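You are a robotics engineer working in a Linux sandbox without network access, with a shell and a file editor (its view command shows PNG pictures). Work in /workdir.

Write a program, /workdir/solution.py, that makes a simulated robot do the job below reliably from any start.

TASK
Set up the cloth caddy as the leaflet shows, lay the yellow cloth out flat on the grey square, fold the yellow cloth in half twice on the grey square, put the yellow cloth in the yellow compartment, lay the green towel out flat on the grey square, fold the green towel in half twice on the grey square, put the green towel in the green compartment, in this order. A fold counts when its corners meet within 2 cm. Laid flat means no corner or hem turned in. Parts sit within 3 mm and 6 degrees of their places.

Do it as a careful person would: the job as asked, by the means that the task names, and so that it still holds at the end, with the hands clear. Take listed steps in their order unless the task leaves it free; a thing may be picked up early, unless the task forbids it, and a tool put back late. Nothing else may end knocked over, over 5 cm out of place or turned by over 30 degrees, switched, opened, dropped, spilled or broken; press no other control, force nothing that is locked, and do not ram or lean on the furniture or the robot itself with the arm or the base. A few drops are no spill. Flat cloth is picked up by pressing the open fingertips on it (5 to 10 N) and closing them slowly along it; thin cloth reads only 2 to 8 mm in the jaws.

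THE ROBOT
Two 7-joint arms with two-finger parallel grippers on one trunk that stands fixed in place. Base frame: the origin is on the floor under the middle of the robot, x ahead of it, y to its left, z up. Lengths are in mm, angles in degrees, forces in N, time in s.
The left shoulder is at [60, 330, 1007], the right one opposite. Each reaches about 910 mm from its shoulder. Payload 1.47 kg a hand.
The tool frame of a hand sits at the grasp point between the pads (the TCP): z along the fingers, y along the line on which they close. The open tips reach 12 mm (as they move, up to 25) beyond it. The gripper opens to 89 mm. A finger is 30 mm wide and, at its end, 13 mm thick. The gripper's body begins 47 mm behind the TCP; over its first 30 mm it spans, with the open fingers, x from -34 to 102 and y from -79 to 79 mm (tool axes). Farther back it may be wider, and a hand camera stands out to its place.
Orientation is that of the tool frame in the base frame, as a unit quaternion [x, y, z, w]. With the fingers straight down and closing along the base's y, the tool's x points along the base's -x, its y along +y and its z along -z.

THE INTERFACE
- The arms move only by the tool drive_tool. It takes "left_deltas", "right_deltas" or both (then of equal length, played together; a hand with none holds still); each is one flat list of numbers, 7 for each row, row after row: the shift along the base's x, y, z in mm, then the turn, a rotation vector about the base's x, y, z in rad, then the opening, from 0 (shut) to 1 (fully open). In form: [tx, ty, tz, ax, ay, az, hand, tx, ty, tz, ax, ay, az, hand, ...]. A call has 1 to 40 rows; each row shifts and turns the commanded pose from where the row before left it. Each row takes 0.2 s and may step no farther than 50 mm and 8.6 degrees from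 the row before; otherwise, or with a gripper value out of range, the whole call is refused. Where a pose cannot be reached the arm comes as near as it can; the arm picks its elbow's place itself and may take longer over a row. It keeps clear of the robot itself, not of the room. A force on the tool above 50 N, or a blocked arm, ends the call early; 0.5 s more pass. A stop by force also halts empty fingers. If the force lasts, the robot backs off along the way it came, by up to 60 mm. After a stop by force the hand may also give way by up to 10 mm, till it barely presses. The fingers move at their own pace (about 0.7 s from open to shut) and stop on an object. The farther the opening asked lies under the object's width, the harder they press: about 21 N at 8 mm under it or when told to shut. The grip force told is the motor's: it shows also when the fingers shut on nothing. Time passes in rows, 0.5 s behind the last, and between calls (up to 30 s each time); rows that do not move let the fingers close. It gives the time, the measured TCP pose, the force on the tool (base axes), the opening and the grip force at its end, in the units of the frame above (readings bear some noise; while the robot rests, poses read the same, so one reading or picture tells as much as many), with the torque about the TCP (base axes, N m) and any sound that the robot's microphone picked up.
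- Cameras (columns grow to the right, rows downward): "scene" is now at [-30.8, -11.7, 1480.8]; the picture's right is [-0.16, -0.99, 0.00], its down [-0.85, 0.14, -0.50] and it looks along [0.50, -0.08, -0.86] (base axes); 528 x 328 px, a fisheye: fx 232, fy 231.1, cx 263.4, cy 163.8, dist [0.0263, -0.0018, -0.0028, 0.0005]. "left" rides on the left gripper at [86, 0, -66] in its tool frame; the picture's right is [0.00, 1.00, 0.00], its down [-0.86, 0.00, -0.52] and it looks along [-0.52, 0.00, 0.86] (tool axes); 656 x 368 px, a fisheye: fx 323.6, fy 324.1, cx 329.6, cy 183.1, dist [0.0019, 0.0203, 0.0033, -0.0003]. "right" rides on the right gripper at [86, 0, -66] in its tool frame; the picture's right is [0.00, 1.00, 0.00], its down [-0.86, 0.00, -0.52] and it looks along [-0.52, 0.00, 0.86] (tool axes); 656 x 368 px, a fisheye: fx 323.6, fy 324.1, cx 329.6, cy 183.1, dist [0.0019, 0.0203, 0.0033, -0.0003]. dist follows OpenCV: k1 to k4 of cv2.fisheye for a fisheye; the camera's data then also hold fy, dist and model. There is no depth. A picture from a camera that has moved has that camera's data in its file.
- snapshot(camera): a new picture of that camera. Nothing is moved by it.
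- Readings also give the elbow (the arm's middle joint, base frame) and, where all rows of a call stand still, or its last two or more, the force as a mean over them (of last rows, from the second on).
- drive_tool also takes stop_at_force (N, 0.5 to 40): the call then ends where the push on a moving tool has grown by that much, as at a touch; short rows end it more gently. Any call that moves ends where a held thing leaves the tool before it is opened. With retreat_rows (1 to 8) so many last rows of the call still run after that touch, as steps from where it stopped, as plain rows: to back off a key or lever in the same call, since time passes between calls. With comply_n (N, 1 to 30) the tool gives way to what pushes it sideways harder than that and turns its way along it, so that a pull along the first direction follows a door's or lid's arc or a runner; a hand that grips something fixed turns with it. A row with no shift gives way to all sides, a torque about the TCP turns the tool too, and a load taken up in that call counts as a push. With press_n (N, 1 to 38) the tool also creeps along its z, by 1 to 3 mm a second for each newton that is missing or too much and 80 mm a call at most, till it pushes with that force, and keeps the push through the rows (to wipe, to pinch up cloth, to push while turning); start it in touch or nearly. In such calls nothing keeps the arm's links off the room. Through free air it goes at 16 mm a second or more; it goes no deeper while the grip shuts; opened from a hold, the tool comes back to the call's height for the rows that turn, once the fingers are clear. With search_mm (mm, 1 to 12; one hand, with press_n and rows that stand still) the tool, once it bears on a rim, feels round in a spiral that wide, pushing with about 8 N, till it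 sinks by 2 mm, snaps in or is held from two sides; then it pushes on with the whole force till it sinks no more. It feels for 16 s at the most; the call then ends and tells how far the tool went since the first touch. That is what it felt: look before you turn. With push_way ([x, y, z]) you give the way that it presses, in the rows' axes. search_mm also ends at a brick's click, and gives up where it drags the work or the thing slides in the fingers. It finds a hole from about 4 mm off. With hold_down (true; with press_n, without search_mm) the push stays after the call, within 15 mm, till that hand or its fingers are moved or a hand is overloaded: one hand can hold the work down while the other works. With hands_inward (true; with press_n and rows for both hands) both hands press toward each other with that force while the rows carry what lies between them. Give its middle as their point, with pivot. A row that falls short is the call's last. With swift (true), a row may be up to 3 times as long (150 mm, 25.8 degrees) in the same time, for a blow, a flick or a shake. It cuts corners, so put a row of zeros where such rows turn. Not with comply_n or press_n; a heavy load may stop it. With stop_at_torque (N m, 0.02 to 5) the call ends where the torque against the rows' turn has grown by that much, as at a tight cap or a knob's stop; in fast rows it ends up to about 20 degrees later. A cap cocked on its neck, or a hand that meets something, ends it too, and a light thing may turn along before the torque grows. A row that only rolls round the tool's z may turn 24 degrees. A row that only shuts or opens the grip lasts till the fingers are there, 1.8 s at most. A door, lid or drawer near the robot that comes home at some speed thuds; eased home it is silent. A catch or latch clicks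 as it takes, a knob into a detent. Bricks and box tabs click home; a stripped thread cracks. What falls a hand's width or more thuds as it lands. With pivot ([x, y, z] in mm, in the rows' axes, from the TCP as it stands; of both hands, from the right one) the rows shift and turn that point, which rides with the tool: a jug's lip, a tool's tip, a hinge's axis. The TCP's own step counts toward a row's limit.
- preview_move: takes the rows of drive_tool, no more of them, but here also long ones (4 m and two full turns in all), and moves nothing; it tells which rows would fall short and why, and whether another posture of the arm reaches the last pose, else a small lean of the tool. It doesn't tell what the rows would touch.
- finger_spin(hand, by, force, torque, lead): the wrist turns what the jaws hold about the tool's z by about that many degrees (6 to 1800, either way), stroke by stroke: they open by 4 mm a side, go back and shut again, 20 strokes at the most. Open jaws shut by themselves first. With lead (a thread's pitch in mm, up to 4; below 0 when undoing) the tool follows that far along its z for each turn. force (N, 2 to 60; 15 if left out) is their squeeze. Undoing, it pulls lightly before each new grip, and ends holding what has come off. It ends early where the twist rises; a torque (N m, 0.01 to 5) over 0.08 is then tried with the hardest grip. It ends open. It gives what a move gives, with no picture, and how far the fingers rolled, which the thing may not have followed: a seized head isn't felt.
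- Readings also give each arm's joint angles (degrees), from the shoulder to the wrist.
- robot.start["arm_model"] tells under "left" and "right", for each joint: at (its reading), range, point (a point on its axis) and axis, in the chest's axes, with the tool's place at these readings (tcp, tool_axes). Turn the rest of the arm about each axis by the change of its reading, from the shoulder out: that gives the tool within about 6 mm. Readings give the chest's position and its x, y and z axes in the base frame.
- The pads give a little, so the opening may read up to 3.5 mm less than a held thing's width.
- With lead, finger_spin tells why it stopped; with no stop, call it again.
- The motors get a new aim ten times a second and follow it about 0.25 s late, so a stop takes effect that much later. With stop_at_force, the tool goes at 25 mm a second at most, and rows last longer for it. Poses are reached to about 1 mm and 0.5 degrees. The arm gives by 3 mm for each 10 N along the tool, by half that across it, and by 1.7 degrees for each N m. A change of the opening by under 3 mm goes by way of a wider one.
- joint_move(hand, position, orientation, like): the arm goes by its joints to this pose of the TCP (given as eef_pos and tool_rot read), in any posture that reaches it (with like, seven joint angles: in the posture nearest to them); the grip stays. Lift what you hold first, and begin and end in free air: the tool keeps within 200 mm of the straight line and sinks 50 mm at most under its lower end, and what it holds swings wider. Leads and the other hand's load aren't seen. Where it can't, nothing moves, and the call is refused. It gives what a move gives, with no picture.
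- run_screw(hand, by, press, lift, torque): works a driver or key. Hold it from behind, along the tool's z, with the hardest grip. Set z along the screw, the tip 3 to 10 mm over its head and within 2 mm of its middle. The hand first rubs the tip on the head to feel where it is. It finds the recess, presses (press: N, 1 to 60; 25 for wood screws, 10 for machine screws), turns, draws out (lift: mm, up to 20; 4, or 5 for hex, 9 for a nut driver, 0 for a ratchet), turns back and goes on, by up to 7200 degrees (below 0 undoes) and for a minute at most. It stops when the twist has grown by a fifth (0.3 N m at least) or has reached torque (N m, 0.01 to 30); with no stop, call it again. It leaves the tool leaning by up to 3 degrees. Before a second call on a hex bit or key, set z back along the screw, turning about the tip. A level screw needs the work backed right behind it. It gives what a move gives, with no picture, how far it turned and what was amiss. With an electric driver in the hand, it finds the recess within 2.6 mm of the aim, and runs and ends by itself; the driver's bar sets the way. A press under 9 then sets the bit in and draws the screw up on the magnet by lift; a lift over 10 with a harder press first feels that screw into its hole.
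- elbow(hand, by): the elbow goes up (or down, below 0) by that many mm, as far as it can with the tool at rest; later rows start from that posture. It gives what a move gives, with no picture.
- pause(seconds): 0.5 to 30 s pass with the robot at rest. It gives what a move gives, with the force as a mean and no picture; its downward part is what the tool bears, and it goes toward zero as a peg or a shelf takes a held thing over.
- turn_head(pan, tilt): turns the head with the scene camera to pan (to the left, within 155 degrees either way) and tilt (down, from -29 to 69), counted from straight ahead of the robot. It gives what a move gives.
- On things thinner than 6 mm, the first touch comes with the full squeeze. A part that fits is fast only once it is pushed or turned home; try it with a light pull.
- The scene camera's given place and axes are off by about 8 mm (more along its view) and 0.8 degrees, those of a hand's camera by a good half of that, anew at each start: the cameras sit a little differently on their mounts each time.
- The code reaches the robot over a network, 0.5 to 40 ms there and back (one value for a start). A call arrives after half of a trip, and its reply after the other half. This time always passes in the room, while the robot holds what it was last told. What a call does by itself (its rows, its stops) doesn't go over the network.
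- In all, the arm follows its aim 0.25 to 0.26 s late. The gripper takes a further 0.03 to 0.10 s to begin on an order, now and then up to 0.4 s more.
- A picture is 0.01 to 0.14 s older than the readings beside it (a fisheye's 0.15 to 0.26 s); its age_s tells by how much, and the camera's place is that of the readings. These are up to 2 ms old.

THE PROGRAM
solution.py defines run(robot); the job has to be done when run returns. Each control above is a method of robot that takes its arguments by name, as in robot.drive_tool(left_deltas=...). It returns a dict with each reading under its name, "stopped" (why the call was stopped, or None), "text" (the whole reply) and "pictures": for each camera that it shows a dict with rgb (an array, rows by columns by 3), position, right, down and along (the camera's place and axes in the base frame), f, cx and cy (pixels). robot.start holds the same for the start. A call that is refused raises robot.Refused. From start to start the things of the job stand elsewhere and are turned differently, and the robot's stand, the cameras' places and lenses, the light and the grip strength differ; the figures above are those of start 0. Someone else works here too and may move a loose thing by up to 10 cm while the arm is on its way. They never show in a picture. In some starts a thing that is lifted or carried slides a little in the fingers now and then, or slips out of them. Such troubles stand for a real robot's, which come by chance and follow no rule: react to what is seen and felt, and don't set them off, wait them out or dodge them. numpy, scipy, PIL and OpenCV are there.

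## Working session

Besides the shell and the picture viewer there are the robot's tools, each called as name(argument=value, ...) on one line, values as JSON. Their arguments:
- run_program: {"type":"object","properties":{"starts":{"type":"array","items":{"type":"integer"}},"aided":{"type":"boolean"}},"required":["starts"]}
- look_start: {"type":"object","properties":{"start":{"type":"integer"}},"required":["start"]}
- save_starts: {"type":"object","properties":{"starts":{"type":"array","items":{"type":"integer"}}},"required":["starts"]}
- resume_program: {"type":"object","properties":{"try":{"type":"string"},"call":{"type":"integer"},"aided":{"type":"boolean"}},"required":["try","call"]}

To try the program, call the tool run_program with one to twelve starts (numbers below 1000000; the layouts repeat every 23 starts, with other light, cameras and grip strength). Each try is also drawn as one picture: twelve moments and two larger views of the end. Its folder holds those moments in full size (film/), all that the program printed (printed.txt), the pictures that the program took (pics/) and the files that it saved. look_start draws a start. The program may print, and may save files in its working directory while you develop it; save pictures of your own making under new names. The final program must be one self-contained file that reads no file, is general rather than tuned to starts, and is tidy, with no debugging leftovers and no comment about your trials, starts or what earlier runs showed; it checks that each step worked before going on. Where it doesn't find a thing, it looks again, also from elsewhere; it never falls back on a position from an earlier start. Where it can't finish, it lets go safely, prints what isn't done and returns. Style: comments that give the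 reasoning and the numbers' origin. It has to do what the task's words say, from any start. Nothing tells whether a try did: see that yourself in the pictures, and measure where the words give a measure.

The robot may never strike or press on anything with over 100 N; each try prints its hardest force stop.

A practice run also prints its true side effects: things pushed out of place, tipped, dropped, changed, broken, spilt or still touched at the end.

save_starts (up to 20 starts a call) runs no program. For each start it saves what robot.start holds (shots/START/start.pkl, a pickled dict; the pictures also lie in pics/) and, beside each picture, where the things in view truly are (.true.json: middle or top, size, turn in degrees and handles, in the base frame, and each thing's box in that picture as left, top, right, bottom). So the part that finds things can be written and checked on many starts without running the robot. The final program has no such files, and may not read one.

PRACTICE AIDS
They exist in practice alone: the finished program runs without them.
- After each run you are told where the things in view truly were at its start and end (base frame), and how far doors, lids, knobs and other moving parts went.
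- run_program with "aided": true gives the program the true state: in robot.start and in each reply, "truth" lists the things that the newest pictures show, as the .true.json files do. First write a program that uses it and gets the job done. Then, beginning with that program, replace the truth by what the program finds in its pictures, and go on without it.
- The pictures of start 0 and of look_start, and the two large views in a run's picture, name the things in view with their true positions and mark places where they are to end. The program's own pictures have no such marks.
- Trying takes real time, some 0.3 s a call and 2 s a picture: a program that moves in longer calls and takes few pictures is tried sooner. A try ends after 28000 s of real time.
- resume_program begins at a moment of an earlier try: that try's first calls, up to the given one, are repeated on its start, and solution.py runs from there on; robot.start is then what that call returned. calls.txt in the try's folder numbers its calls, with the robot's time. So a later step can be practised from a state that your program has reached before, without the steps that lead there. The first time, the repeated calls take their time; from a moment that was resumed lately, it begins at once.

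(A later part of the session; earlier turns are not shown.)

View /workdir/dev/t.png

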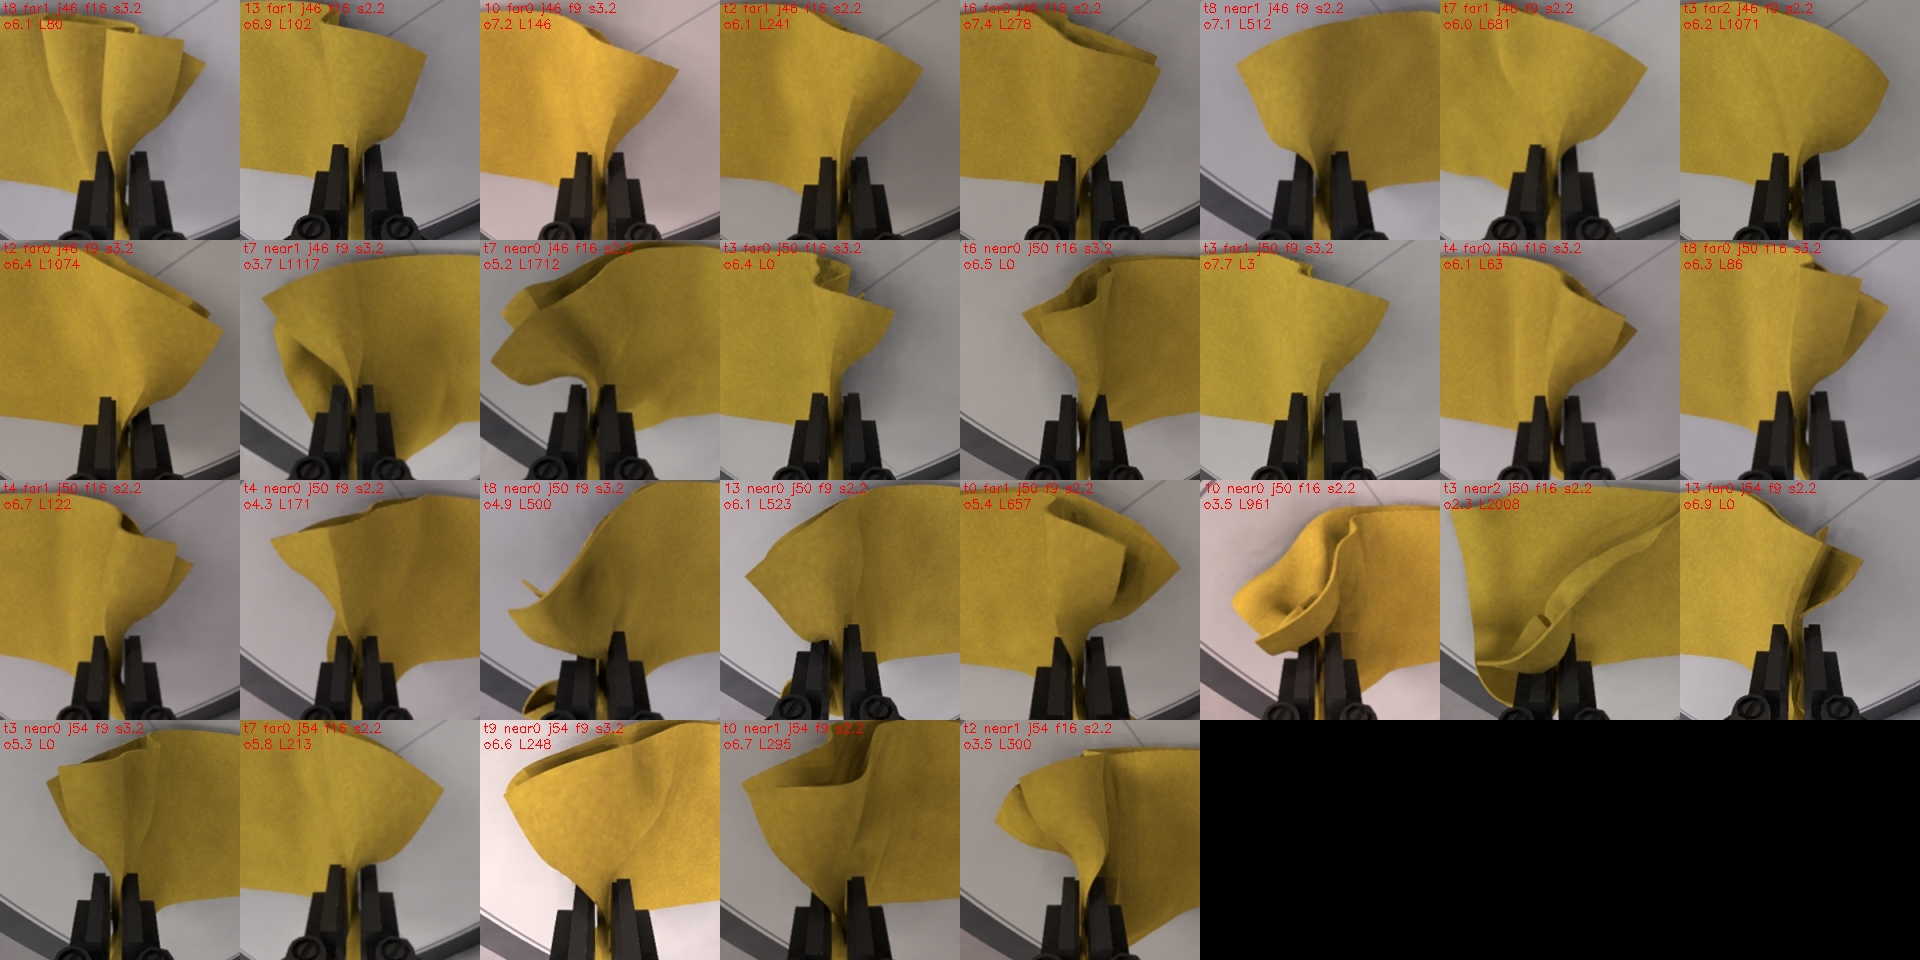

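```bash
cd /workdir; ls; wc -l src/*.py; cat src/p5_fold.py
```

```text
__pycache__
dev
pics
runs
shots
solution.py
src
start0
    14 src/m_caddy.py
    18 src/m_cloth.py
    42 src/m_ins.py
    77 src/m_scoop.py
    24 src/m_servo.py
   295 src/p1_motion.py
   191 src/p2_vision.py
   416 src/p3_caddy.py
   524 src/p4_cloth.py
   273 src/p5_fold.py
    55 src/x_stow.py
  1929 total

    # -- folding

    def neat(self, shape, layers):
        """Whether it is folded to so many layers with its corners together, and lies as it was laid.

        Corners that are 20 apart either show as a seam or make the outline 10 too large, as one
        half grows by what the other loses.
        """
        _, length, width, turn = oblong(shape.outline)
        excess = vec(length - CLOTH * 2 / layers, width - CLOTH / 2) - 2 * self.thick
        log('  neat', layers, excess, shape.cover * CLOTH ** 2 / (length * width), shape.inner_seams)  #D
        return (np.all((excess > -16) & (excess < 10)) and shape.cover * CLOTH ** 2 > 0.9 * length * width
                and shape.inner_seams < 30 and abs(wrap(turn - SLANT - 90, 360 / layers)) < 25)

    def fold_once(self, shape):
        """Both hands lift the cloth by the ends of the crease and lay it down as it hangs, hem on hem.

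        It is laid at a slant, so that the right hand reaches both ends of the strip.
        """
        arms, quad, half = self.arms, shape.quad, CLOTH / 2
        along = unit(quad[0] + quad[3] - quad[1] - quad[2])
        places = {hand: shape.edge(quad.mean(0), SIDE[hand] * along) - 18 * SIDE[hand] * along for hand in BOTH}
        a = attitude(bearing(along))
        arms.path([{hand: self.hover(places[hand], a, self.jaw) for hand in BOTH}], wait=1)
        if not (self.unmoved(shape) and self.pinch({hand: (places[hand], a) for hand in BOTH}, self.jaw)):
            return False

        def both(middle, z, width, turn=0, lean=0):
            return {hand: (at(middle + SIDE[hand] * heading(90 + turn) * width / 2, z), attitude(90 + turn, lean, turn))
                    for hand in BOTH}

        middle, width = (places[L] + places[R]) / 2, norm(places[L] - places[R])
        if not arms.path([both(middle, half + 48, width - 3)], step=30):
            return False
        width = self.pulled_taut(both(middle, half + 48, width + 20)) - 4
        # A little nearer than the square's middle, for reach, and to the left, to keep the hand off the caddy.
        self.place = self.square + (-17, 14)

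        def before_end(by, z):
            return both(self.place + (by + 12 - CLOTH / 4) * heading(SLANT), z, width, SLANT, 35)

        if not (arms.path([before_end(half + 72, half + 42)], step=35, wait=3) and arms.holds(L) and arms.holds(R)):
            return False
        log('  hang', arms.opening(L), arms.opening(R))  #D
        # Swiftly, so that both hems trail and land together, and neither turns under.
        swing = ((half + 52, half + 22), (half - 15, half - 28), (70, 65), (35, 45), (12, 39), (0, 38))
        if not arms.path([before_end(*point) for point in swing], step=140, turn=20, swift=True, wait=1):
            return False
        # Drawn back half open, the upper fingers stroke the gathered ridge down flat.
        arms.grip(BOTH, 27)
        return arms.path([before_end(-38, 42), before_end(-52, 110)], step=20)

    def scoop(self, shape, edge, way, layers, jaw):
        """The right hand takes all layers by the edge that faces the bearing way.

        The inner finger holds them down while the outer one, on the table, pushes the edge up against it.
        """
        arms, inward, step = self.arms, at(-heading(way), 0), layers * PRESSED[self.colour]
        yaw, hinge = easy_yaw(R, edge, way + 90, 180), np.cross(inward, UP)

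        def pose(width, up):
            # Tilted by the step so that both fingers bear; their middles are 13 farther apart than their pads.
            inner = at(edge, step + up) + (jaw - 4) * inward
            level = tips_at(inner - width / 2 * inward, attitude(yaw))
            return {R: (*swung(level, inner, hinge, np.degrees(step / (max(width, 26) + 13))), width)}

        def sunk():
            return arms.p[R][2] - pose(jaw, 0)[R][0][2]

        arms.path([{**pose(jaw, 80), L: PARK[L]}], wait=1)
        if not self.unmoved(shape):
            return False
        arms.path([pose(jaw, step + 12)])
        arms.path([pose(jaw, -12)], stop_at_force=3)
        for _ in range(4):
            # The torque tells how the push is shared: -1 if all is on the outer finger, +1 on the inner one.
            arms.press(R, 9, 3)
            force = np.array(arms.last['right_ft_force'])
            torque = 1000 * np.array(arms.last['right_wrist_torque']) + np.cross(TIP * UP, force)
            share = torque @ hinge / max(force[2], 3) / (jaw / 2 + 6)
            log('   bears', step, 'off', share)  #D
            if abs(share) < 0.5:
                break
            lower = sunk()
            step += 1.3 * np.clip(share, -1, 1)
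            arms.path([pose(jaw, lower + 1)], press_n=9, push_way=[0, 0, -1])
        closing = [pose(width, sunk()) for width in np.linspace(jaw, 4 * self.thick, 7)[1:]]
        arms.path(closing + [{R: (None, None, 0)}], wait=1, press_n=9, push_way=[0, 0, -1])
        o = arms.opening(R); self.shot('scoop')  #D
        arms.lift_off([R], 6, 9)
        log('  scoop', jaw, 'open', o, arms.opening(R))  #D
        # With only the top layer in them, the jaws read no more than 1.7 of its thickness.
        return arms.opening(R) > 1.8 * self.thick

    def shot(self, tag, hand=R):  #D
        cv2.imwrite(f'peek{self.arms.shots:03d}{tag}.png', self.arms.view(hand).rgb[..., ::-1])  #D

    def fold_again(self, shape):
        """Carries the strip's far end over to its near end, on an arc about the crease."""
        arms, lean = self.arms, 45
        (start, back), (goal, way) = shape.side(SLANT - 90), shape.side(SLANT + 90)
        SCOOP = self.how[0]  #D
        if not self.scoop(shape, start, back, 2, SCOOP):
            return False
        # Aimed 4 beyond, since the outer layer loses a little on its way round the inner one.
        first = start - (SCOOP - 4) * heading(back)
        last = goal - (SCOOP - 4 - 4) * heading(way) + 2 * heading(SLANT)
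        yaw, (cos, sin) = easy_yaw(R, start, back + 90, 180), heading(lean)
        low = 4 + 2 * self.thick + 14 * sin

        def pose(angle):
            part, up = (1 - heading(angle)[0]) / 2, 0.38 * norm(last - first) * heading(angle)[1]
            a = attitude(yaw + part * wrap(way - back - 180), lean * min(1, angle / 135), way + 180)
            return {R: tips_at(at(first + part * (last - first), low + up), a)}

        self.place = goal - CLOTH / 4 * heading(way)
        if not (arms.path([pose(angle) for angle in range(15, 181, 15)], step=20, wait=2) and arms.holds(R)):
            return False
        log('  over', arms.opening(R)); self.shot('over')  #D
        # Only the upper finger opens, and strokes the end down flat as the hand draws back.
        out, p, held = at(heading(way), 0), arms.p[R], arms.opening(R)
        widths = np.linspace(held, 12 + 3.5 * self.thick + held / 3, 4)[1:]
        arms.path([{R: (p + (width - held) / 2 * (sin * UP - cos * out), None, width)} for width in widths], wait=3)
        self.shot('open')  #D
        p = arms.p[R]
        arms.path([{R: (p + 50 * out + 8 * UP,)}, {R: (p + 70 * out + 30 * UP,)}, {R: (p + 90 * out + 80 * UP, None, 70)}], step=12)
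        return True

    # -- carrying the folded pack

    def take_pack(self, shape):
        """Lifts the pack by its first crease, till it hangs. Returns the length that hangs, or None.

        Hung this way round, the second crease keeps the layers from sliding on one another.
        """
        arms, (edge, way) = self.arms, shape.side(SLANT - 180)
        jaw = SCOOP
        jaw = self.how[1]  #D
        if not self.scoop(shape, edge, way, 4, jaw):
            return None
        length, a = CLOTH / 2 - 12 - jaw / 2, attitude(way + 270, 12, way + 180)
        peel = ((20, 55), (60, length + 30), (60, length + 80))
        lifted = arms.path([{R: tips_at(at(edge - (jaw - 4 + by) * heading(way), z), a)} for by, z in peel], step=20)
        return length if lifted and arms.holds(R) else None

    def draw_in(self, length):
        """Draws the hanging pack over the wall into its compartment: never pushed, it can't buckle."""
        arms, centre, way = self.arms, self.caddy.compartment(self.colour), self.caddy.turn + 90

        def pose(by, z):
            return {R: tips_at(at(centre + by * heading(way), z), attitude(way + 90, 12, way))}

        over = [pose(150, length + 25), pose(INNER - 0.35 * length, WALL + 0.6 * length)]
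        down = [pose(INNER - 0.8 * length, WALL + 0.1 * length), pose(CLOTH / 4 - length, FLOOR + 3 * self.thick + 8)]
        if not (arms.path([pose(150, length + 80)], step=30, wait=2) and arms.holds(R)):
            return False
        self.shot('hang'); self.shot('hangscene', 'scene')  #D
        if not (arms.path(over, step=20) and arms.path(down, step=5, stop_at_force=6)):
            return False
        log('  laid', arms.opening(R)); self.shot('laid')  #D
        # Squeezed layers swell to more than twice their reading, and must not stay wedged between the fingers.
        arms.path([{R: (None, None, width)} for width in (26, 38, 46)], wait=2)
        arms.rise([R], 90, step=15)
        return True

    def stowed(self):
        """Seen from above, all of the cloth has to be within the rim, with no fold across its middle."""
        centre = self.caddy.compartment(self.colour)
        view, grid = self.arms.look(R, centre, 280), Grid(centre, 140)
        cv2.imwrite(f'peek{self.arms.shots:03d}stowed.png', view.rgb[..., ::-1])  #D
        off = np.abs((grid.points - centre) @ np.c_[heading(self.caddy.turn), heading(self.caddy.turn + 90)]).max(-1)
        blobs = grid.blobs(view.plan(view.colourness(self.colour), grid, WALL) > 0.5, 5000)
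        reach = max((off[blob].max() for blob in blobs if off[blob].min() < 20), default=np.inf)
        seams = (brightness_steps(view, grid, FLOOR + 3 * self.thick)[off < 32] > SEAM).sum()
        log('  stowed', reach, seams)  #D
        return reach < INNER - 3 and seams < 30

    def stow(self, shape):
        self.caddy = find_caddy(self.arms, self.caddy)
        length = self.take_pack(shape)
        if length is None:
            return False
        if self.draw_in(length) and self.stowed():
            return True
        if self.arms.last["time"] > self.cap - 150: raise Failed("capped in stow")  #D
        self.fetch_back()
        return False

    def fetch_back(self):
        """Takes what did not land well out of the compartment again, and lays it on the square."""
        arms = self.arms
        arms.rise([R], 60)
        if not arms.holds(R):
            self.caddy = find_caddy(arms, self.caddy)
            p = self.caddy.compartment(self.colour)
            self.pinch({R: (p, attitude(180 + self.caddy.turn))}, self.jaw, WALL)
        if arms.holds(R):
            arms.move(R, at(arms.p[R], 330), attitude(180, 20, azimuth(R, arms.p[R])), step=25)
            self.trail(R, 180)

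    def peek(self, shape, tag):  #D
        arms = self.arms; w = 285; a = attitude(w, 18, w); c = shape.outline[np.argmax(shape.outline @ heading(95))]  #D
        arms.path([{L: (at(c - 85 * heading(w), 180) - rotation(a).apply(CAMERA), a, FULL_OPENING), R: PARK[R]}, {L: (at(c - 85 * heading(w), 100) - rotation(a).apply(CAMERA), a)}], wait=3)  #D
        self.shot(tag, L); arms.rise([L], 100)  #D

    # -- the whole way

    def put_away(self):
        """Each look decides the next step: on if the last one worked, again if it left the cloth as it was, else anew."""
        layers, shape = 1, None
        for _ in range(14):
            if self.arms.last["time"] > self.cap + 30: break  #D
            if layers == 1:
                shape = self.lay_flat(shape)
            worked = {1: self.fold_once, 2: self.fold_again, 4: self.stow}[layers](shape)
            log('STEP', self.colour, layers, worked, self.arms.last['time'])  #D
            if worked and layers == 4:
                return
            if worked:
                layers *= 2
            else:
                self.put_down()
            self.tag = {1: '', 2: 'fold1', 4: 'fold2'}[layers]  #D
            shape = self.look(layers)
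            if layers == 4 and worked: self.peek(shape, 'corner')  #D
            # Once it has been folded twice on the square, the pack may be taken from anywhere.
            if layers > 1 and not (self.neat(shape, layers) and (self.on_square(shape) or layers == 4 and not worked)):
                layers = 1
        raise Failed(f'the {self.colour} cloth could not be folded and put away')


# ---------------------------------------------------------------- the job

def let_go_safely(arms, square):
    """Lowers whatever a hand still holds onto the square, till it touches, and opens the hand."""
    for hand in BOTH:
        if square is not None and arms.holds(hand):
            p = square + (-60, 70 * SIDE[hand])
            arms.path([{OTHER[hand]: (None, None, FULL_OPENING)}, {OTHER[hand]: PARK[OTHER[hand]]}])
            arms.path([{hand: (at(arms.p[hand], max(arms.p[hand][2], 150)),)}, {hand: (at(p, 150),)}], step=25)
            arms.move(hand, at(p, 32), stop_at_force=3)
            arms.grip([hand], 60)
    arms.rise(BOTH, 80)


def run(robot):
    arms, square = Arms(robot), None
    to_do = ['the divider', 'the yellow peg', 'the green peg', 'the yellow cloth', 'the green towel']
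    try:
        square = survey(arms)
        # The leaflet's order: the divider, then each peg into the socket at the compartment of its colour.
        caddy = set_divider(arms, find_caddy(arms), square)
        to_do.pop(0)
        log('DIVIDER done', arms.last['time'])  #D
        for colour in END:
            caddy = set_peg(arms, colour, caddy, square)
            to_do.pop(0)
            log('PEG done', colour, arms.last['time'])  #D
        for colour in END:
            cloth = Cloth(arms, colour, square, caddy)
            cloth.cap = 950; k = int(robot.start['right_eef_pos'][0] * 7 + robot.start['pictures']['scene']['position'][0] * 10) % 3; cloth.how = {'yellow': (46, 54, 62), 'green': (46, 40, 52)}[colour][k]; log('VARIANT', cloth.how)  #D
            cloth.put_away()
            caddy = cloth.caddy
            to_do.pop(0)
    except (Failed, robot.Refused) as trouble:
        print(f'Stopped: {trouble}. Not done: {", ".join(to_do)}.')
        log('FAILED', trouble)  #D
        let_go_safely(arms, square)
    arms.path([{hand: (*PARK[hand], FULL_OPENING) for hand in BOTH}])
    log('END', arms.last['time']); arms.view('scene'); log([(n, t.get('centre'), t.get('tilt'), t.get('yaw')) for n, t in arms.truth.items() if 'peg' in n or n in ('divider', 'cloth caddy')])  #D
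    if not to_do:
        print('The caddy is set up, and both cloths lie folded in their compartments.')
```

```bash
cd /workdir; cat src/p4_cloth.py
```

```text
# ---------------------------------------------------------------- the cloths in pictures

CLOTH = 275                                 # the side of either cloth, measured in the pictures
THICK = {'yellow': 2.3, 'green': 4.5}       # what one layer reads when pinched, that is doubled and squeezed
PINCH = {'yellow': 46, 'green': 54}         # the least opening that gathers a safe ridge; the towel is stiffer
PRESSED = {'yellow': 1.1, 'green': 3.3}     # one layer's height under a fingertip
SCOOP = 46                                  # a narrower scoop misses the lower layer, a wider one doubles the towel over
SEAM = 0.04                                 # a hem or fold on the cloth shows as a step in brightness of 4 % a mm
SLANT = 50                                  # the bearing across the cloth when it is folded once


def outline_of(mask, grid):
    """Points 1 mm apart round the mask, counterclockwise."""
    line = max(cv2.findContours(mask.astype(np.uint8), cv2.RETR_EXTERNAL, cv2.CHAIN_APPROX_NONE)[0], key=cv2.contourArea)
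    points = grid.xy(line[:, 0])
    if cross(points, np.roll(points, -1, 0)).sum() < 0:
        points = points[::-1]
    points = ndi.gaussian_filter1d(points, 1.0, axis=0, mode='wrap')
    points = np.vstack([points, points[:1]])
    run = np.r_[0, np.cumsum(norm(np.diff(points, axis=0)))]
    return np.stack([np.interp(np.arange(run[-1]), run, xy) for xy in points.T], 1)


def line_through(points):
    """A point on the best line, its direction from the first point on, and the scatter about it."""
    middle = points.mean(0)
    _, spread, axes = np.linalg.svd(points - middle, full_matrices=False)
    return middle, axes[0] * np.sign(axes[0] @ (points[-1] - points[0])), spread[1] / np.sqrt(len(points))


@dataclass
class Corner:
    tip: np.ndarray
    inward: np.ndarray
    index: int          # along the outline
    doubt: float        # about 2 for a true corner of the cloth, 8 for a mere bulge
    angle: float = 0


def corners_of(outline, leg=26):
    """Where the outline bends sharply. A true corner is square and pointed and has straight legs."""
    before, after = np.roll(outline, 10, 0) - outline, np.roll(outline, -10, 0) - outline
    bend = 180 - np.degrees(np.arctan2(cross(after, before), (before * after).sum(1))) % 360
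    corners = []
    for i in np.flatnonzero((bend > 40) & (bend == ndi.maximum_filter1d(bend, 17, mode='wrap'))):
        (p, d, rough), (q, e, rough_too) = (line_through(outline.take(i + way * np.arange(4, leg), 0, mode='wrap')) for way in (-1, 1))
        angle = (bearing(d) - bearing(e)) % 360
        if 25 < angle < 150:
            tip = p + d * cross(q - p, e) / cross(d, e)
            blunt = norm(outline - tip).min()
            corners.append(Corner(tip, unit(d + e), i, abs(angle - 90) / 15 + blunt / 1.2 + max(rough, rough_too) / 0.4, angle))
    return corners


def brightness_steps(view, grid, z):
    """By what part of itself the brightness changes in a mm."""
    light = np.log(cv2.GaussianBlur(view.plan(view.rgb[..., 1], grid, z).astype(np.float32), (0, 0), 1.2) + 8)
    return np.hypot(ndi.sobel(light, 0), ndi.sobel(light, 1)) / 8


class Shape:
    """What a picture from above shows of a cloth whose edges lie at height z."""

    def __init__(self, view, grid, mask, z):
        self.outline = outline_of(mask, grid)
        self.centre, self.cover = grid.middle(mask), mask.sum() / CLOTH ** 2
        # The outermost points: far left, far right, near right and near left.
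        self.turn = wrap(oblong(self.outline)[3], 90)
        self.quad = np.array([self.outline[np.argmax(self.outline @ heading(self.turn + way))] for way in (45, -45, -135, 135)])
        self.sides = norm(self.quad - np.roll(self.quad, -1, 0))
        self.fill = mask.sum() / cv2.contourArea(self.quad.astype(np.float32))
        steps = brightness_steps(view, grid, z) * ndi.binary_erosion(mask, iterations=5)
        self.seams = (steps > SEAM).sum()
        # A folded cloth may show its top layer's hem, but at the corners only within the 2 cm allowed.
        at_corner = norm(grid.points[:, :, None] - self.quad).min(-1) < 45
        self.inner_seams = ((steps > SEAM) & (ndi.distance_transform_edt(mask) > np.where(at_corner, 21, 32))).sum()
        self.corners = corners_of(self.outline)
        for corner in self.corners:
            near = norm(grid.points - corner.tip - 22 * corner.inward) < 26
            corner.doubt += abs(corner.angle - 90) / 15 + np.clip((np.sort(steps[near])[-40] - 0.018) * 60, 0, 2.5)
        for p in cv2.approxPolyDP(cv2.convexHull(self.outline.astype(np.float32)), 7, True)[:, 0]:
            if all(norm(corner.tip - p) > 30 for corner in self.corners):
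                self.corners.append(self.bulge(np.argmin(norm(self.outline - p))))
        self.image, self.grid, self.mask = view.plan(view.rgb, grid, z), grid, mask  #D

    def bulge(self, i):
        along = self.outline[(i + 18) % len(self.outline)] - self.outline[i - 18]
        return Corner(self.outline[i], unit(vec(-along[1], along[0])), i, 8)

    def edge(self, p, way):
        """Where the line from p along way leaves the cloth."""
        near = np.abs(cross(self.outline - p, way)) < 1.5
        return p + way * ((self.outline[near] - p) @ way).max()

    def side(self, way):
        """The middle of the edge that faces about the bearing way, and the bearing that it truly faces."""
        ends = [self.outline[np.argmax(self.outline @ heading(way + turn))] for turn in (-45, 45)]
        way += wrap(bearing(ends[1] - ends[0]) - 90 - way)
        return self.edge(np.mean(ends, 0), heading(way)), way

    def blunt(self):
        """The outermost points that are no true corners."""
        return [p for p in self.quad if not any(norm(corner.tip - p) < 10 and 60 < corner.angle < 108 for corner in self.corners)]

    def flat(self):
        """A corner turned in leaves a blunt one, and a hem turned in takes 4 % or more of the area."""
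        return not self.blunt() and self.cover > 0.965 and 0.96 < self.fill < 1.06 and self.sides.min() > 0.93 * CLOTH and self.seams < 400

    def save(self, tag, marks={}):  #D
        im = self.image[..., ::-1].copy(); px = lambda p: tuple(int(x) for x in ((self.grid.centre - p[:2]) / self.grid.mm + self.grid.half)[::-1])  #D
        for p in self.outline[::4]: im[px(p)[::-1]] = (255, 0, 0)  #D
        for c in self.corners: cv2.circle(im, px(c.tip), 3, (0, 0, 255), 1); cv2.putText(im, '%.1f/%d' % (c.doubt, c.angle), (px(c.tip)[0] + 6, px(c.tip)[1] - 6), 0, 0.42, (255, 255, 255), 1)  #D
        for h, p in marks.items(): cv2.putText(im, h[0].upper(), (px(p)[0] - 5, px(p)[1] + 5), 0, 0.6, (255, 0, 255), 2)  #D
        self.tag = tag; cv2.imwrite(f'top{tag}.png', im)  #D


# ---------------------------------------------------------------- handling a cloth

def leaning_to_reach(hand, p, yaw):
    """Beyond 695 from the shoulder, each degree of lean gains some 4 mm."""
    return attitude(yaw, np.clip((radius(hand, p) - 695) / 4, 0, 40), azimuth(hand, p))


def within_wrist(hand, p, yaw):
    middle = 180 + azimuth(hand, p)
    return np.clip(yaw, middle - 165, middle + 165)


def clearance(places):
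    """How far each hand's place is from the other's arm, seen from above."""
    gaps = []
    for hand in BOTH:
        arm, other = places[hand][:2] - SHOULDER[hand], places[OTHER[hand]][:2] - SHOULDER[hand]
        gaps.append(norm(other - arm * np.clip(other @ arm / (arm @ arm), 0, 1)))
    return min(gaps)


def facing(hand, across=90):
    """For hands only 100 apart along the bearing across: each leans away from the other, its camera outside."""
    yaw = across + 180 * (hand == L)
    return attitude(yaw, 11, yaw)


def side_by_side(middle, width, across=90, lean=0):
    return {hand: (middle + SIDE[hand] * at(heading(across), 0) * width / 2, facing(hand, across) + attitude(0, lean, 0)) for hand in BOTH}


class Cloth:
    """One cloth on its way from its heap to its compartment."""

    def __init__(self, arms, colour, square, caddy):
        self.arms, self.colour, self.square, self.caddy = arms, colour, square, caddy
        self.jaw, self.thick = PINCH[colour], THICK[colour]
        self.place = None       # where it should be now
        self.spent = []         # the sides (+1 far, -1 near) at which the last spreads let go of it
        self.tag = ''; self.cap = 1e9  #D

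    # -- looking

    def shown(self, view, grid, z):
        """Where its colour shows, leaving out the caddy, whose floor has the same."""
        return (view.plan(view.colourness(self.colour), grid, z) > 0.5) & ~self.caddy.covers(grid.points, 5)

    def patches(self, view, grid, z):
        """The patches of its colour, largest first, without the leaflet that stands behind the square."""
        found = grid.blobs(self.shown(view, grid, z), 3000, 1.3 * CLOTH ** 2)
        return sorted((blob for blob in found if grid.middle(blob)[0] < self.square[0] + 270), key=lambda blob: -blob.sum())

    def view_of(self, p, height):
        # From a little nearer than p, so that the open fingers hide nothing of a flat cloth.
        hand = min(BOTH, key=lambda hand: radius(hand, p))
        short = max(0, radius(hand, p) - 680)
        view = self.arms.look(hand, p - (25, 0) - short * heading(azimuth(hand, p)), height, 180, np.degrees(short / height))
        for hand in BOTH:
            self.arms.untwist(hand)
        return view

    def look(self, layers=1):
        def guesses():
            if self.place is not None:
                yield self.place
            for scene in scene_views(self.arms):
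                grid = Grid(self.square, (330, 750), 3)
                yield from (grid.middle(blob) for blob in self.patches(scene, grid, 15)[:3])

        z = self.thick * (layers - 0.5)
        for guess in guesses():
            for _ in range(3):
                view, grid = self.view_of(guess, 410 if layers < 4 else 330), Grid(guess, 270)
                found = self.patches(view, grid, z)
                if not found:
                    break
                shape = Shape(view, grid, ndi.binary_fill_holes(found[0]), z)
                if norm(shape.centre - guess) < 70:
                    self.place = shape.centre
                    shape.save(f'{self.arms.shots:03d}{self.tag}'); log('look', shape.tag, 't', self.arms.last['time'], 'cover', shape.cover, 'centre', shape.centre, 'sides', shape.sides, 'fill', shape.fill, 'seams', shape.seams, 'oblong', vec(*oblong(shape.outline)[1:]))  #D
                    return shape
                guess = shape.centre
        raise Failed(f'the {self.colour} cloth was not found on the table')

    def unmoved(self, shape):
        """Whether the right hand, now close above the cloth, still sees it within 8 of its outline."""
        view, grid = self.arms.view(R), Grid(self.arms.p[R], 130, 2)

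        def area(outline):
            pixels = ((grid.centre - outline) / grid.mm + grid.half)[:, ::-1].astype(np.int32)
            return cv2.fillPoly(np.zeros(grid.points.shape[:2], np.uint8), [cv2.convexHull(pixels)], 1)

        # A crease stands up to 30 high, and from so near it seems to lie farther out.
        raised = view.eye[:2] + (shape.outline - view.eye[:2]) * view.eye[2] / (view.eye[2] - 30)
        white = view.plan(view.whiteness(), grid, 0)
        bare = white > 0.5 * np.percentile(white, 98)
        wrong = (self.shown(view, grid, 0) & ~ndi.binary_dilation(area(np.vstack([shape.outline, raised])), iterations=4)
                 | bare & ndi.binary_erosion(area(shape.outline), iterations=6))
        log('  unmoved', wrong.sum())  #D
        return wrong.sum() * grid.mm ** 2 < 400

    def within_reach(self, hand, corner):
        """A finger beside the pinch takes 40 of room; leaning, the hand gets 775 from its shoulder."""
        p = corner.tip + 32 * corner.inward
        return radius(hand, p) < 775 and not self.caddy.covers(p, 42)

    def on_square(self, shape):
        return np.abs(shape.outline - self.square).max() < SQUARE

    # -- pinching and letting go

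    def pinch(self, poses, jaw, heap=9, force=7):
        """Presses the open fingers on the cloth at {hand: (p, a)}, closes them slowly and lifts a little."""
        arms = self.arms

        def at_height(z):
            # A leaning finger, 30 wide, touches with its corner first.
            return {hand: (*tips_at(at(p, z + 15 * np.sin(np.radians(norm(a[1:])))), a), jaw) for hand, (p, a) in poses.items()}

        arms.path([at_height(90), at_height(heap)])
        arms.path([at_height(-10)], stop_at_force=3)
        arms.jaw.update(dict.fromkeys(poses, 0))
        widths = (*[jaw] * 3 * (len(poses) - 1), *np.arange(jaw - 9, 8, -11.5), 0, 0)
        arms.rows(dict.fromkeys(poses, [[0] * 6 + [width / FULL_OPENING] for width in widths]), press_n=force, push_way=[0, 0, -1])
        stopped = arms.last['stopped']
        o = [arms.opening(hand) for hand in poses]; z = [arms.place(hand)[2] for hand in poses]; f = [arms.last[hand + '_ft_force'][2] for hand in poses]  #D
        arms.lift_off(poses, 10, force)
        log('  pinch', *poses, jaw, 'z', np.array(z), np.array([arms.place(hand)[2] for hand in poses]), 'f', f, 'open', o, [arms.opening(hand) for hand in poses])  #D
        return not stopped and all(arms.holds(hand) for hand in poses)

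    def corner_pose(self, hand, corner, jaw, ridge=0, twist=0):
        """Where and how to pinch a corner, with both fingers just inside its two hems.

        ridge is the wanted angle of the gathered ridge to the corner's middle line, and twist the
        turn that the hand is to make afterwards. They give way to the arm's reach and the wrist's stop.
        """
        inward, choices = bearing(corner.inward), []
        for angle in range(-45, 46, 15):
            p = corner.tip + sum(heading(inward + k) * max(16, 3 + (jaw / 2 + 6) * abs(np.sin(np.radians(angle - k)))) for k in (-45, 45))
            if not corner.angle:
                p = corner.tip + 36 * corner.inward
            out = azimuth(hand, p) + wrap(inward + angle - azimuth(hand, p), 180)
            lean = lean_to_reach(hand, p, out)      # only along the ridge, or one finger would not touch
            for flip in (0, 180):
                wound = wrap(inward + angle + flip - azimuth(hand, p) - 180)
                now, later = abs(wound), abs(wound + twist)
                cost = abs(angle - ridge) / 15 + lean / 5 + max(now, later) / 200 + max(0, now - 150) / 3 + max(0, later - 150) / 8
                choices.append((cost, p, attitude(azimuth(hand, p) + 180 + np.clip(wound, -168, 168), min(lean, 32), out)))
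        return min(choices, key=lambda choice: choice[0])[1:]

    def hover(self, p, a, jaw):
        return (*tips_at(at(p, 90), a), jaw)

    def seen_again(self, hand, corner, within):
        """The corner as the hand's camera now shows it, since it may have moved; None if it is gone."""
        view, grid = self.arms.view(hand), Grid(corner.tip, within + 40)
        mask = self.shown(view, grid, 2)
        if mask.sum() < 500:
            return None
        same = [c for c in corners_of(outline_of(mask, grid), 22) if norm(c.tip - corner.tip) < within and c.inward @ corner.inward > 0.6]
        if same and corner.angle:
            return min(same, key=lambda c: norm(c.tip - corner.tip) + 4 * c.doubt)
        return corner if mask[norm(grid.points - corner.tip - 32 * corner.inward) < 5].any() else None

    def take_corner(self, hand, corner, within=45, **wishes):
        """Returns the corner as it was taken, or None."""
        for jaw in self.jaw + vec(0, 5, 10):
            self.arms.move(hand, *self.hover(*self.corner_pose(hand, corner, jaw, **wishes), jaw), wait=1)
            corner = self.seen_again(hand, corner, within)
            if corner is None or self.pinch({hand: self.corner_pose(hand, corner, jaw, **wishes)}, jaw):
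                return corner
        return None

    def let_go(self, hands):
        self.arms.grip(hands, 40)
        self.arms.path([{hand: (at(self.arms.p[hand], max(self.arms.p[hand][2], 150)),) for hand in hands}])

    def unpinch(self, shifts, jaw):
        """The pinch run backwards, which smooths the ridge out again, while each hand moves by its shift."""
        arms = self.arms
        rows = {hand: [[0] * 7] * 5 + [[*shift / 4, 0, 0, 0, 0, width / FULL_OPENING]
                                       for width in np.linspace(max(arms.opening(hand) + 6, 14), jaw, 4)]
                for hand, shift in shifts.items()}
        arms.jaw.update(dict.fromkeys(shifts, jaw))
        arms.rows(rows, press_n=4, push_way=[0, 0, -1])
        arms.lift_off(shifts, 110, 4)

    def trail(self, hand, yaw):
        """Lifts the cloth clear and lays it down in a trail across the square, which brings out corners."""
        arms = self.arms

        def pose(y, z, lean, way):
            # The trail runs away from the caddy; the fingers lean away from their shoulder, for reach.
            return {hand: (at(self.square + (-45, y), z), attitude(yaw, lean, -SIDE[hand] * way))}

        first = at(0.7 * arms.p[hand][:2] + 0.3 * (self.square - (45, 0)), 300)
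        arms.path([{hand: (first, attitude(yaw, 20, azimuth(hand, first)))}, pose(-60, 390, 30, 70), pose(-135, 385, 40, 70)])
        if arms.holds(hand):
            arms.path([pose(-80, 320, 40, 70), pose(20, 215, 30, 80), pose(140, 70, 30, 80), pose(220, 36, 25, 90)], step=45)
        self.let_go([hand])
        self.place = self.square + (-45, 60)

    def put_down(self):
        """Frees both hands after a step that went wrong, without letting the cloth fall."""
        arms = self.arms
        holding = [hand for hand in BOTH if arms.holds(hand)]
        if not holding or arms.p[holding[0]][2] < 100:
            return self.let_go(BOTH)
        spare = OTHER[holding[0]]
        arms.path([{spare: (None, None, 54)}, {spare: PARK[spare]}])
        self.trail(holding[0], 180)

    # -- laying it flat

    def best_pair(self, shape):
        """Two corners, one for each hand, that seem to be the ends of one hem, or None."""
        choices = []
        for left, right in permutations(shape.corners, 2):
            corners, apart, way = {L: left, R: right}, norm(left.tip - right.tip), unit(left.tip - right.tip)
            far = max(radius(hand, c.tip + 32 * c.inward) for hand, c in corners.items())
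            if not (105 < apart < 1.17 * CLOTH and way[1] > -0.25 and self.within_reach(L, left) and self.within_reach(R, right)):
                continue
            i, j = sorted((left.index, right.index))
            arcs = shape.outline[i:j], np.vstack([shape.outline[j:], shape.outline[:i]])
            crooked = min(np.abs(cross(arc - left.tip, way)).max() for arc in arcs)
            between = abs(wrap(bearing(left.inward) - bearing(right.inward)))
            # Corners that were just let go are the likeliest to be creased: better take the other two.
            doubts = sorted(min(c.doubt + sum(self.spent) * np.clip((c.tip[0] - self.square[0]) / 100, -0.8, 0.8), 8.5) for c in (left, right))
            cost = (doubts[0] + 0.7 * doubts[1] + min(crooked / 9, 3) + abs(between - 90) / 22
                    + min(shape.cover, 1) * abs(apart - CLOTH) / 18 + max(0, far - 715) / 25 + 0.7 * (1 - way[1]))
            choices.append((cost, corners))
        cost, corners = min(choices, key=lambda choice: choice[0], default=(np.inf, None))
        return corners if cost < 17 else None

    def take_pair(self, corners, way):
        """Pinches both corners. Returns the yaws that will turn the hem between them square to the robot."""
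        arms = self.arms
        turn = wrap(90 - bearing(corners[L].tip - corners[R].tip))

        def twist(hand, corner):
            return turn + np.clip(wrap(bearing(vec(-way, -SIDE[hand])) - bearing(corner.inward) - turn), -50, 50)

        wishes = {hand: dict(ridge=-SIDE[hand] * way * 45, twist=twist(hand, corners[hand])) for hand in BOTH}
        poses = {hand: self.corner_pose(hand, corners[hand], self.jaw, **wishes[hand]) for hand in BOTH}
        right = poses[R][0]
        crowded = clearance({L: poses[L][0], R: right}) < 160     # the width of a hand
        arms.path([{L: self.hover(*poses[L], self.jaw), R: PARK[R] if crowded else self.hover(*poses[R], self.jaw)}])
        yaws = {}
        for hand in BOTH:
            corner = self.take_corner(hand, corners[hand], 85 if crowded and hand == R else 45, **wishes[hand])
            if corner is None:
                return None
            yaws[hand] = within_wrist(hand, self.square + (100 * way, 110 * SIDE[hand]), arms.a[hand][0] + twist(hand, corner))
            if crowded and hand == L:
                # The left hand swings its corner round the other one, till there is room for the right.
                arm = arms.p[L][:2] - right
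                for part in np.linspace(0, 1, 11):
                    to = right + max(0.92 * norm(arm), 172) * heading(bearing(arm) + part * turn)
                    if clearance({L: to, R: right}) > 168:
                        break
                a = leaning_to_reach(L, to, arms.a[L][0] + part * twist(L, corner)) + attitude(0, 10, -90)
                arms.move(L, at(to, 60), a, step=25)
        return yaws

    def pulled_taut(self, waypoint, force=1.5):
        """Parts the hands till the cloth between them is taut, and returns how far they are apart."""
        for hand in BOTH:
            self.arms.sync(hand)
        self.arms.path([waypoint], stop_at_force=force)
        return norm(self.arms.place(L) - self.arms.place(R))

    def spread(self, corners, heaped):
        """Hangs the cloth up by two corners and lays it on the square. False if it is still in the hands."""
        arms, spent, self.spent = self.arms, self.spent, []
        # The hem ends up at the side of the square where it is now, so that no hand turns far.
        way = 1 if cross(corners[L].inward + corners[R].inward, corners[L].tip - corners[R].tip) < 0 else -1
        yaws = self.take_pair(corners, way)
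        if yaws is None:
            return False
        width = norm(arms.p[L] - arms.p[R])
        if heaped:
            # Pulled open low over the table first: if the corners are opposite ones, it stays spread out.
            along, middle = unit((arms.p[L] - arms.p[R])[:2]), (arms.p[L] + arms.p[R])[:2] / 2
            room = 160 - abs(along[0]) * CLOTH / 2
            middle = vec(np.clip(middle[0], self.square[0] - 20 - room, self.square[0] - 20 + room),
                         max(middle[1], self.square[1] - 160 + along[1] * CLOTH / 2))

            def low(width):
                places = {hand: middle + SIDE[hand] * along * width / 2 for hand in BOTH}
                return {hand: (at(p, 75), leaning_to_reach(hand, p, arms.a[hand][0]) + attitude(0, 8, -90 * SIDE[hand]))
                        for hand, p in places.items()}

            arms.path([low(width)])
            width = self.pulled_taut(low(CLOTH), 2)
            log('  low', width)  #D
            if width > CLOTH - 6:
                arms.rise(BOTH, -35)
                return False

        def both(x, z, width, lean, apart):
            # Leaning apart at the top keeps the wrists clear of each other.
            return {hand: (at(self.square + (x, SIDE[hand] * width / 2), z),
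                           attitude(yaws[hand], lean, 0) + attitude(0, apart, -90 * SIDE[hand])) for hand in BOTH}

        arms.path([{hand: (arms.p[hand] + 100 * UP,) for hand in BOTH}, both(-25, 340, min(width - 8, CLOTH - 50), 10, 15)])
        width = self.pulled_taut(both(-25, 340, CLOTH + 8, 10, 15)) - 5
        log('  way', way, 'stretched', width, arms.opening(L), arms.opening(R))  #D
        if not (arms.holds(L) and arms.holds(R)) or width > CLOTH - 3:
            return False
        end, apart = way * (CLOTH / 2 - 14) - 8, np.clip((175 - width) / 3, 0, 15)

        def before_end(by, z, down=0):
            x = end - way * by
            return both(x, z, width, (1 - down) * max(15, (x + 105) / 9) + down * way * 12, (1 - down) * 12 + down * apart)

        # One swift swing out and back: the lower hem flies outward and lands, and the rest is drawn off it.
        arms.path([before_end(130, CLOTH + 58)], wait=3)
        swing = ((170, CLOTH + 58), (250, CLOTH + 53), (290, CLOTH + 28), (240, CLOTH - 42), (160, CLOTH - 132, 0.4),
                 (95, 68, 0.8), (60, 48, 1), (30, 42, 1), (0, 38, 1))
        arms.path([before_end(*point) for point in swing], step=140, turn=20, swift=True, wait=1)
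        self.place, self.spent = self.square, [side for side in spent if side == way] + [way]
        if apart > 4 or max(arms.p[hand][2] for hand in BOTH) > 52:
            return False
        if way < 0:
            arms.path([both(end - 4, 35, width, 0, 0)], step=10)
        self.unpinch({hand: vec(0, 0.3 * SIDE[hand] * self.jaw) for hand in BOTH}, self.jaw + 2)
        return True

    def pull_out(self, shape, outermost, count):
        """Takes one corner, to drag the cloth onto the square or, if it is there, to trail it out anew."""
        arms, self.spent = self.arms, []
        hand = L if shape.centre[1] > self.square[1] - 130 else R
        corners = shape.corners + [shape.bulge(i) for i in range(0, len(shape.outline), 25)]
        corners = [c for c in corners if self.within_reach(hand, c)]
        if not corners:
            raise Failed(f'the {self.colour} cloth is out of reach')
        # Corners near the table's front edge, which is 40 short of the square's, come last.
        corner = min(corners, key=lambda c: (0 if outermost else c.doubt) - norm(c.tip - shape.centre) / 200
                     + 20 * (c.tip[0] < self.square[0] - 185) + max(0, radius(hand, c.tip + 32 * c.inward) - 755) / 3)
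        shape.save(shape.tag, {hand: corner.tip + 32 * corner.inward})  #D
        arms.path([{OTHER[hand]: PARK[OTHER[hand]]}])
        if self.take_corner(hand, corner) is None:
            self.let_go([hand])
        elif self.astray(shape):
            self.tag = '_d'  #D
            to = self.square + (-15, 10) + 125 * unit(self.square - (35, 0) - shape.centre)
            yaw = arms.a[hand][0] + np.clip(wrap(bearing(shape.centre - to) - bearing(corner.inward)), -60, 60)
            a = leaning_to_reach(hand, to, within_wrist(hand, to, yaw))
            arms.path([{hand: (arms.p[hand] + 15 * UP,)}, {hand: (at(to, 45), a)}], step=35)
            self.let_go([hand])
            self.place = to + 110 * unit(shape.centre - to)
        else:
            self.tag = '_t'  #D
            self.trail(hand, 180 + SIDE[hand] * (60, -30, 90)[count % 3])

    def iron(self, shape, corner):
        """A corner that was pinched double keeps its crease and stands up. It is swept outward and pressed flat."""
        arms, out = self.arms, unit(corner - shape.centre)
        tip = shape.edge(oblong(shape.outline)[0], out)
        hand = min(BOTH, key=lambda hand: radius(hand, tip))
        a = leaning_to_reach(hand, tip, easy_yaw(hand, tip, bearing(out), 90))

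        def closeup(tag):  #D
            way = bearing(out); b = attitude(within_wrist(hand, tip, easy_yaw(hand, tip, way + 90, 180)))  #D
            arms.path([{OTHER[hand]: PARK[OTHER[hand]], hand: (*tips_at(at(tip, 90), b), FULL_OPENING)}, {hand: tips_at(at(tip, 16), b)}], wait=3)  #D
            cv2.imwrite(f'peek{arms.shots:03d}{tag}.png', arms.view(hand).rgb[..., ::-1]); arms.rise([hand], 100)  #D
        closeup('knot')  #D
        arms.path([{hand: self.hover(tip, a, 0), OTHER[hand]: PARK[OTHER[hand]]}])
        # The fingertips pass 3 above the cloth, so that they meet nothing but the flap.
        height = arms.feel(hand, at(tip - 28 * out, 3), a, 3) + 3
        arms.settle(hand, *tips_at(at(tip - 28 * out, height), a))
        arms.move(hand, *tips_at(at(tip + 2 * out, height), a), step=4)
        arms.press(hand, 20, 15)
        arms.lift_off([hand], 100, 20)
        closeup('unknot')  #D

    def astray(self, shape):
        return np.any(np.abs(shape.centre - self.square) > (115, 130))

    def lay_flat(self, shape=None):
        covers = []
        for count in range(25):
            shape = shape or self.look()
            if shape.flat() and self.on_square(shape):
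                log('FLAT', self.colour, self.arms.last['time'])  #D
                return shape
            if self.arms.last['time'] > self.cap: break  #D
            covers.append(shape.cover)
            # A corner that is still turned in after a good spread will not fall open by itself.
            if len(covers) > 1 and min(covers[-2:]) > 0.94 and len(shape.blunt()) == 1 and shape.seams < 400 and not self.astray(shape):
                self.tag = '_k'  #D
                self.iron(shape, shape.blunt()[0])
                covers, shape = [0], None
                continue
            stuck = len(covers) > 2 and max(covers[-3:]) < 0.66 and covers[-1] < covers[-3] + 0.08
            pair = None if stuck or self.astray(shape) else self.best_pair(shape)
            if pair:
                shape.save(shape.tag, {h: c.tip + 32 * c.inward for h, c in pair.items()}); self.tag = '_s'  #D
                if not self.spread(pair, shape.cover < 0.7):
                    self.tag = '_x'  #D
                    self.put_down()
            else:
                self.pull_out(shape, stuck, count)
                covers = [] if stuck else covers
            shape = None
        raise Failed(f'the {self.colour} cloth could not be laid flat')
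```

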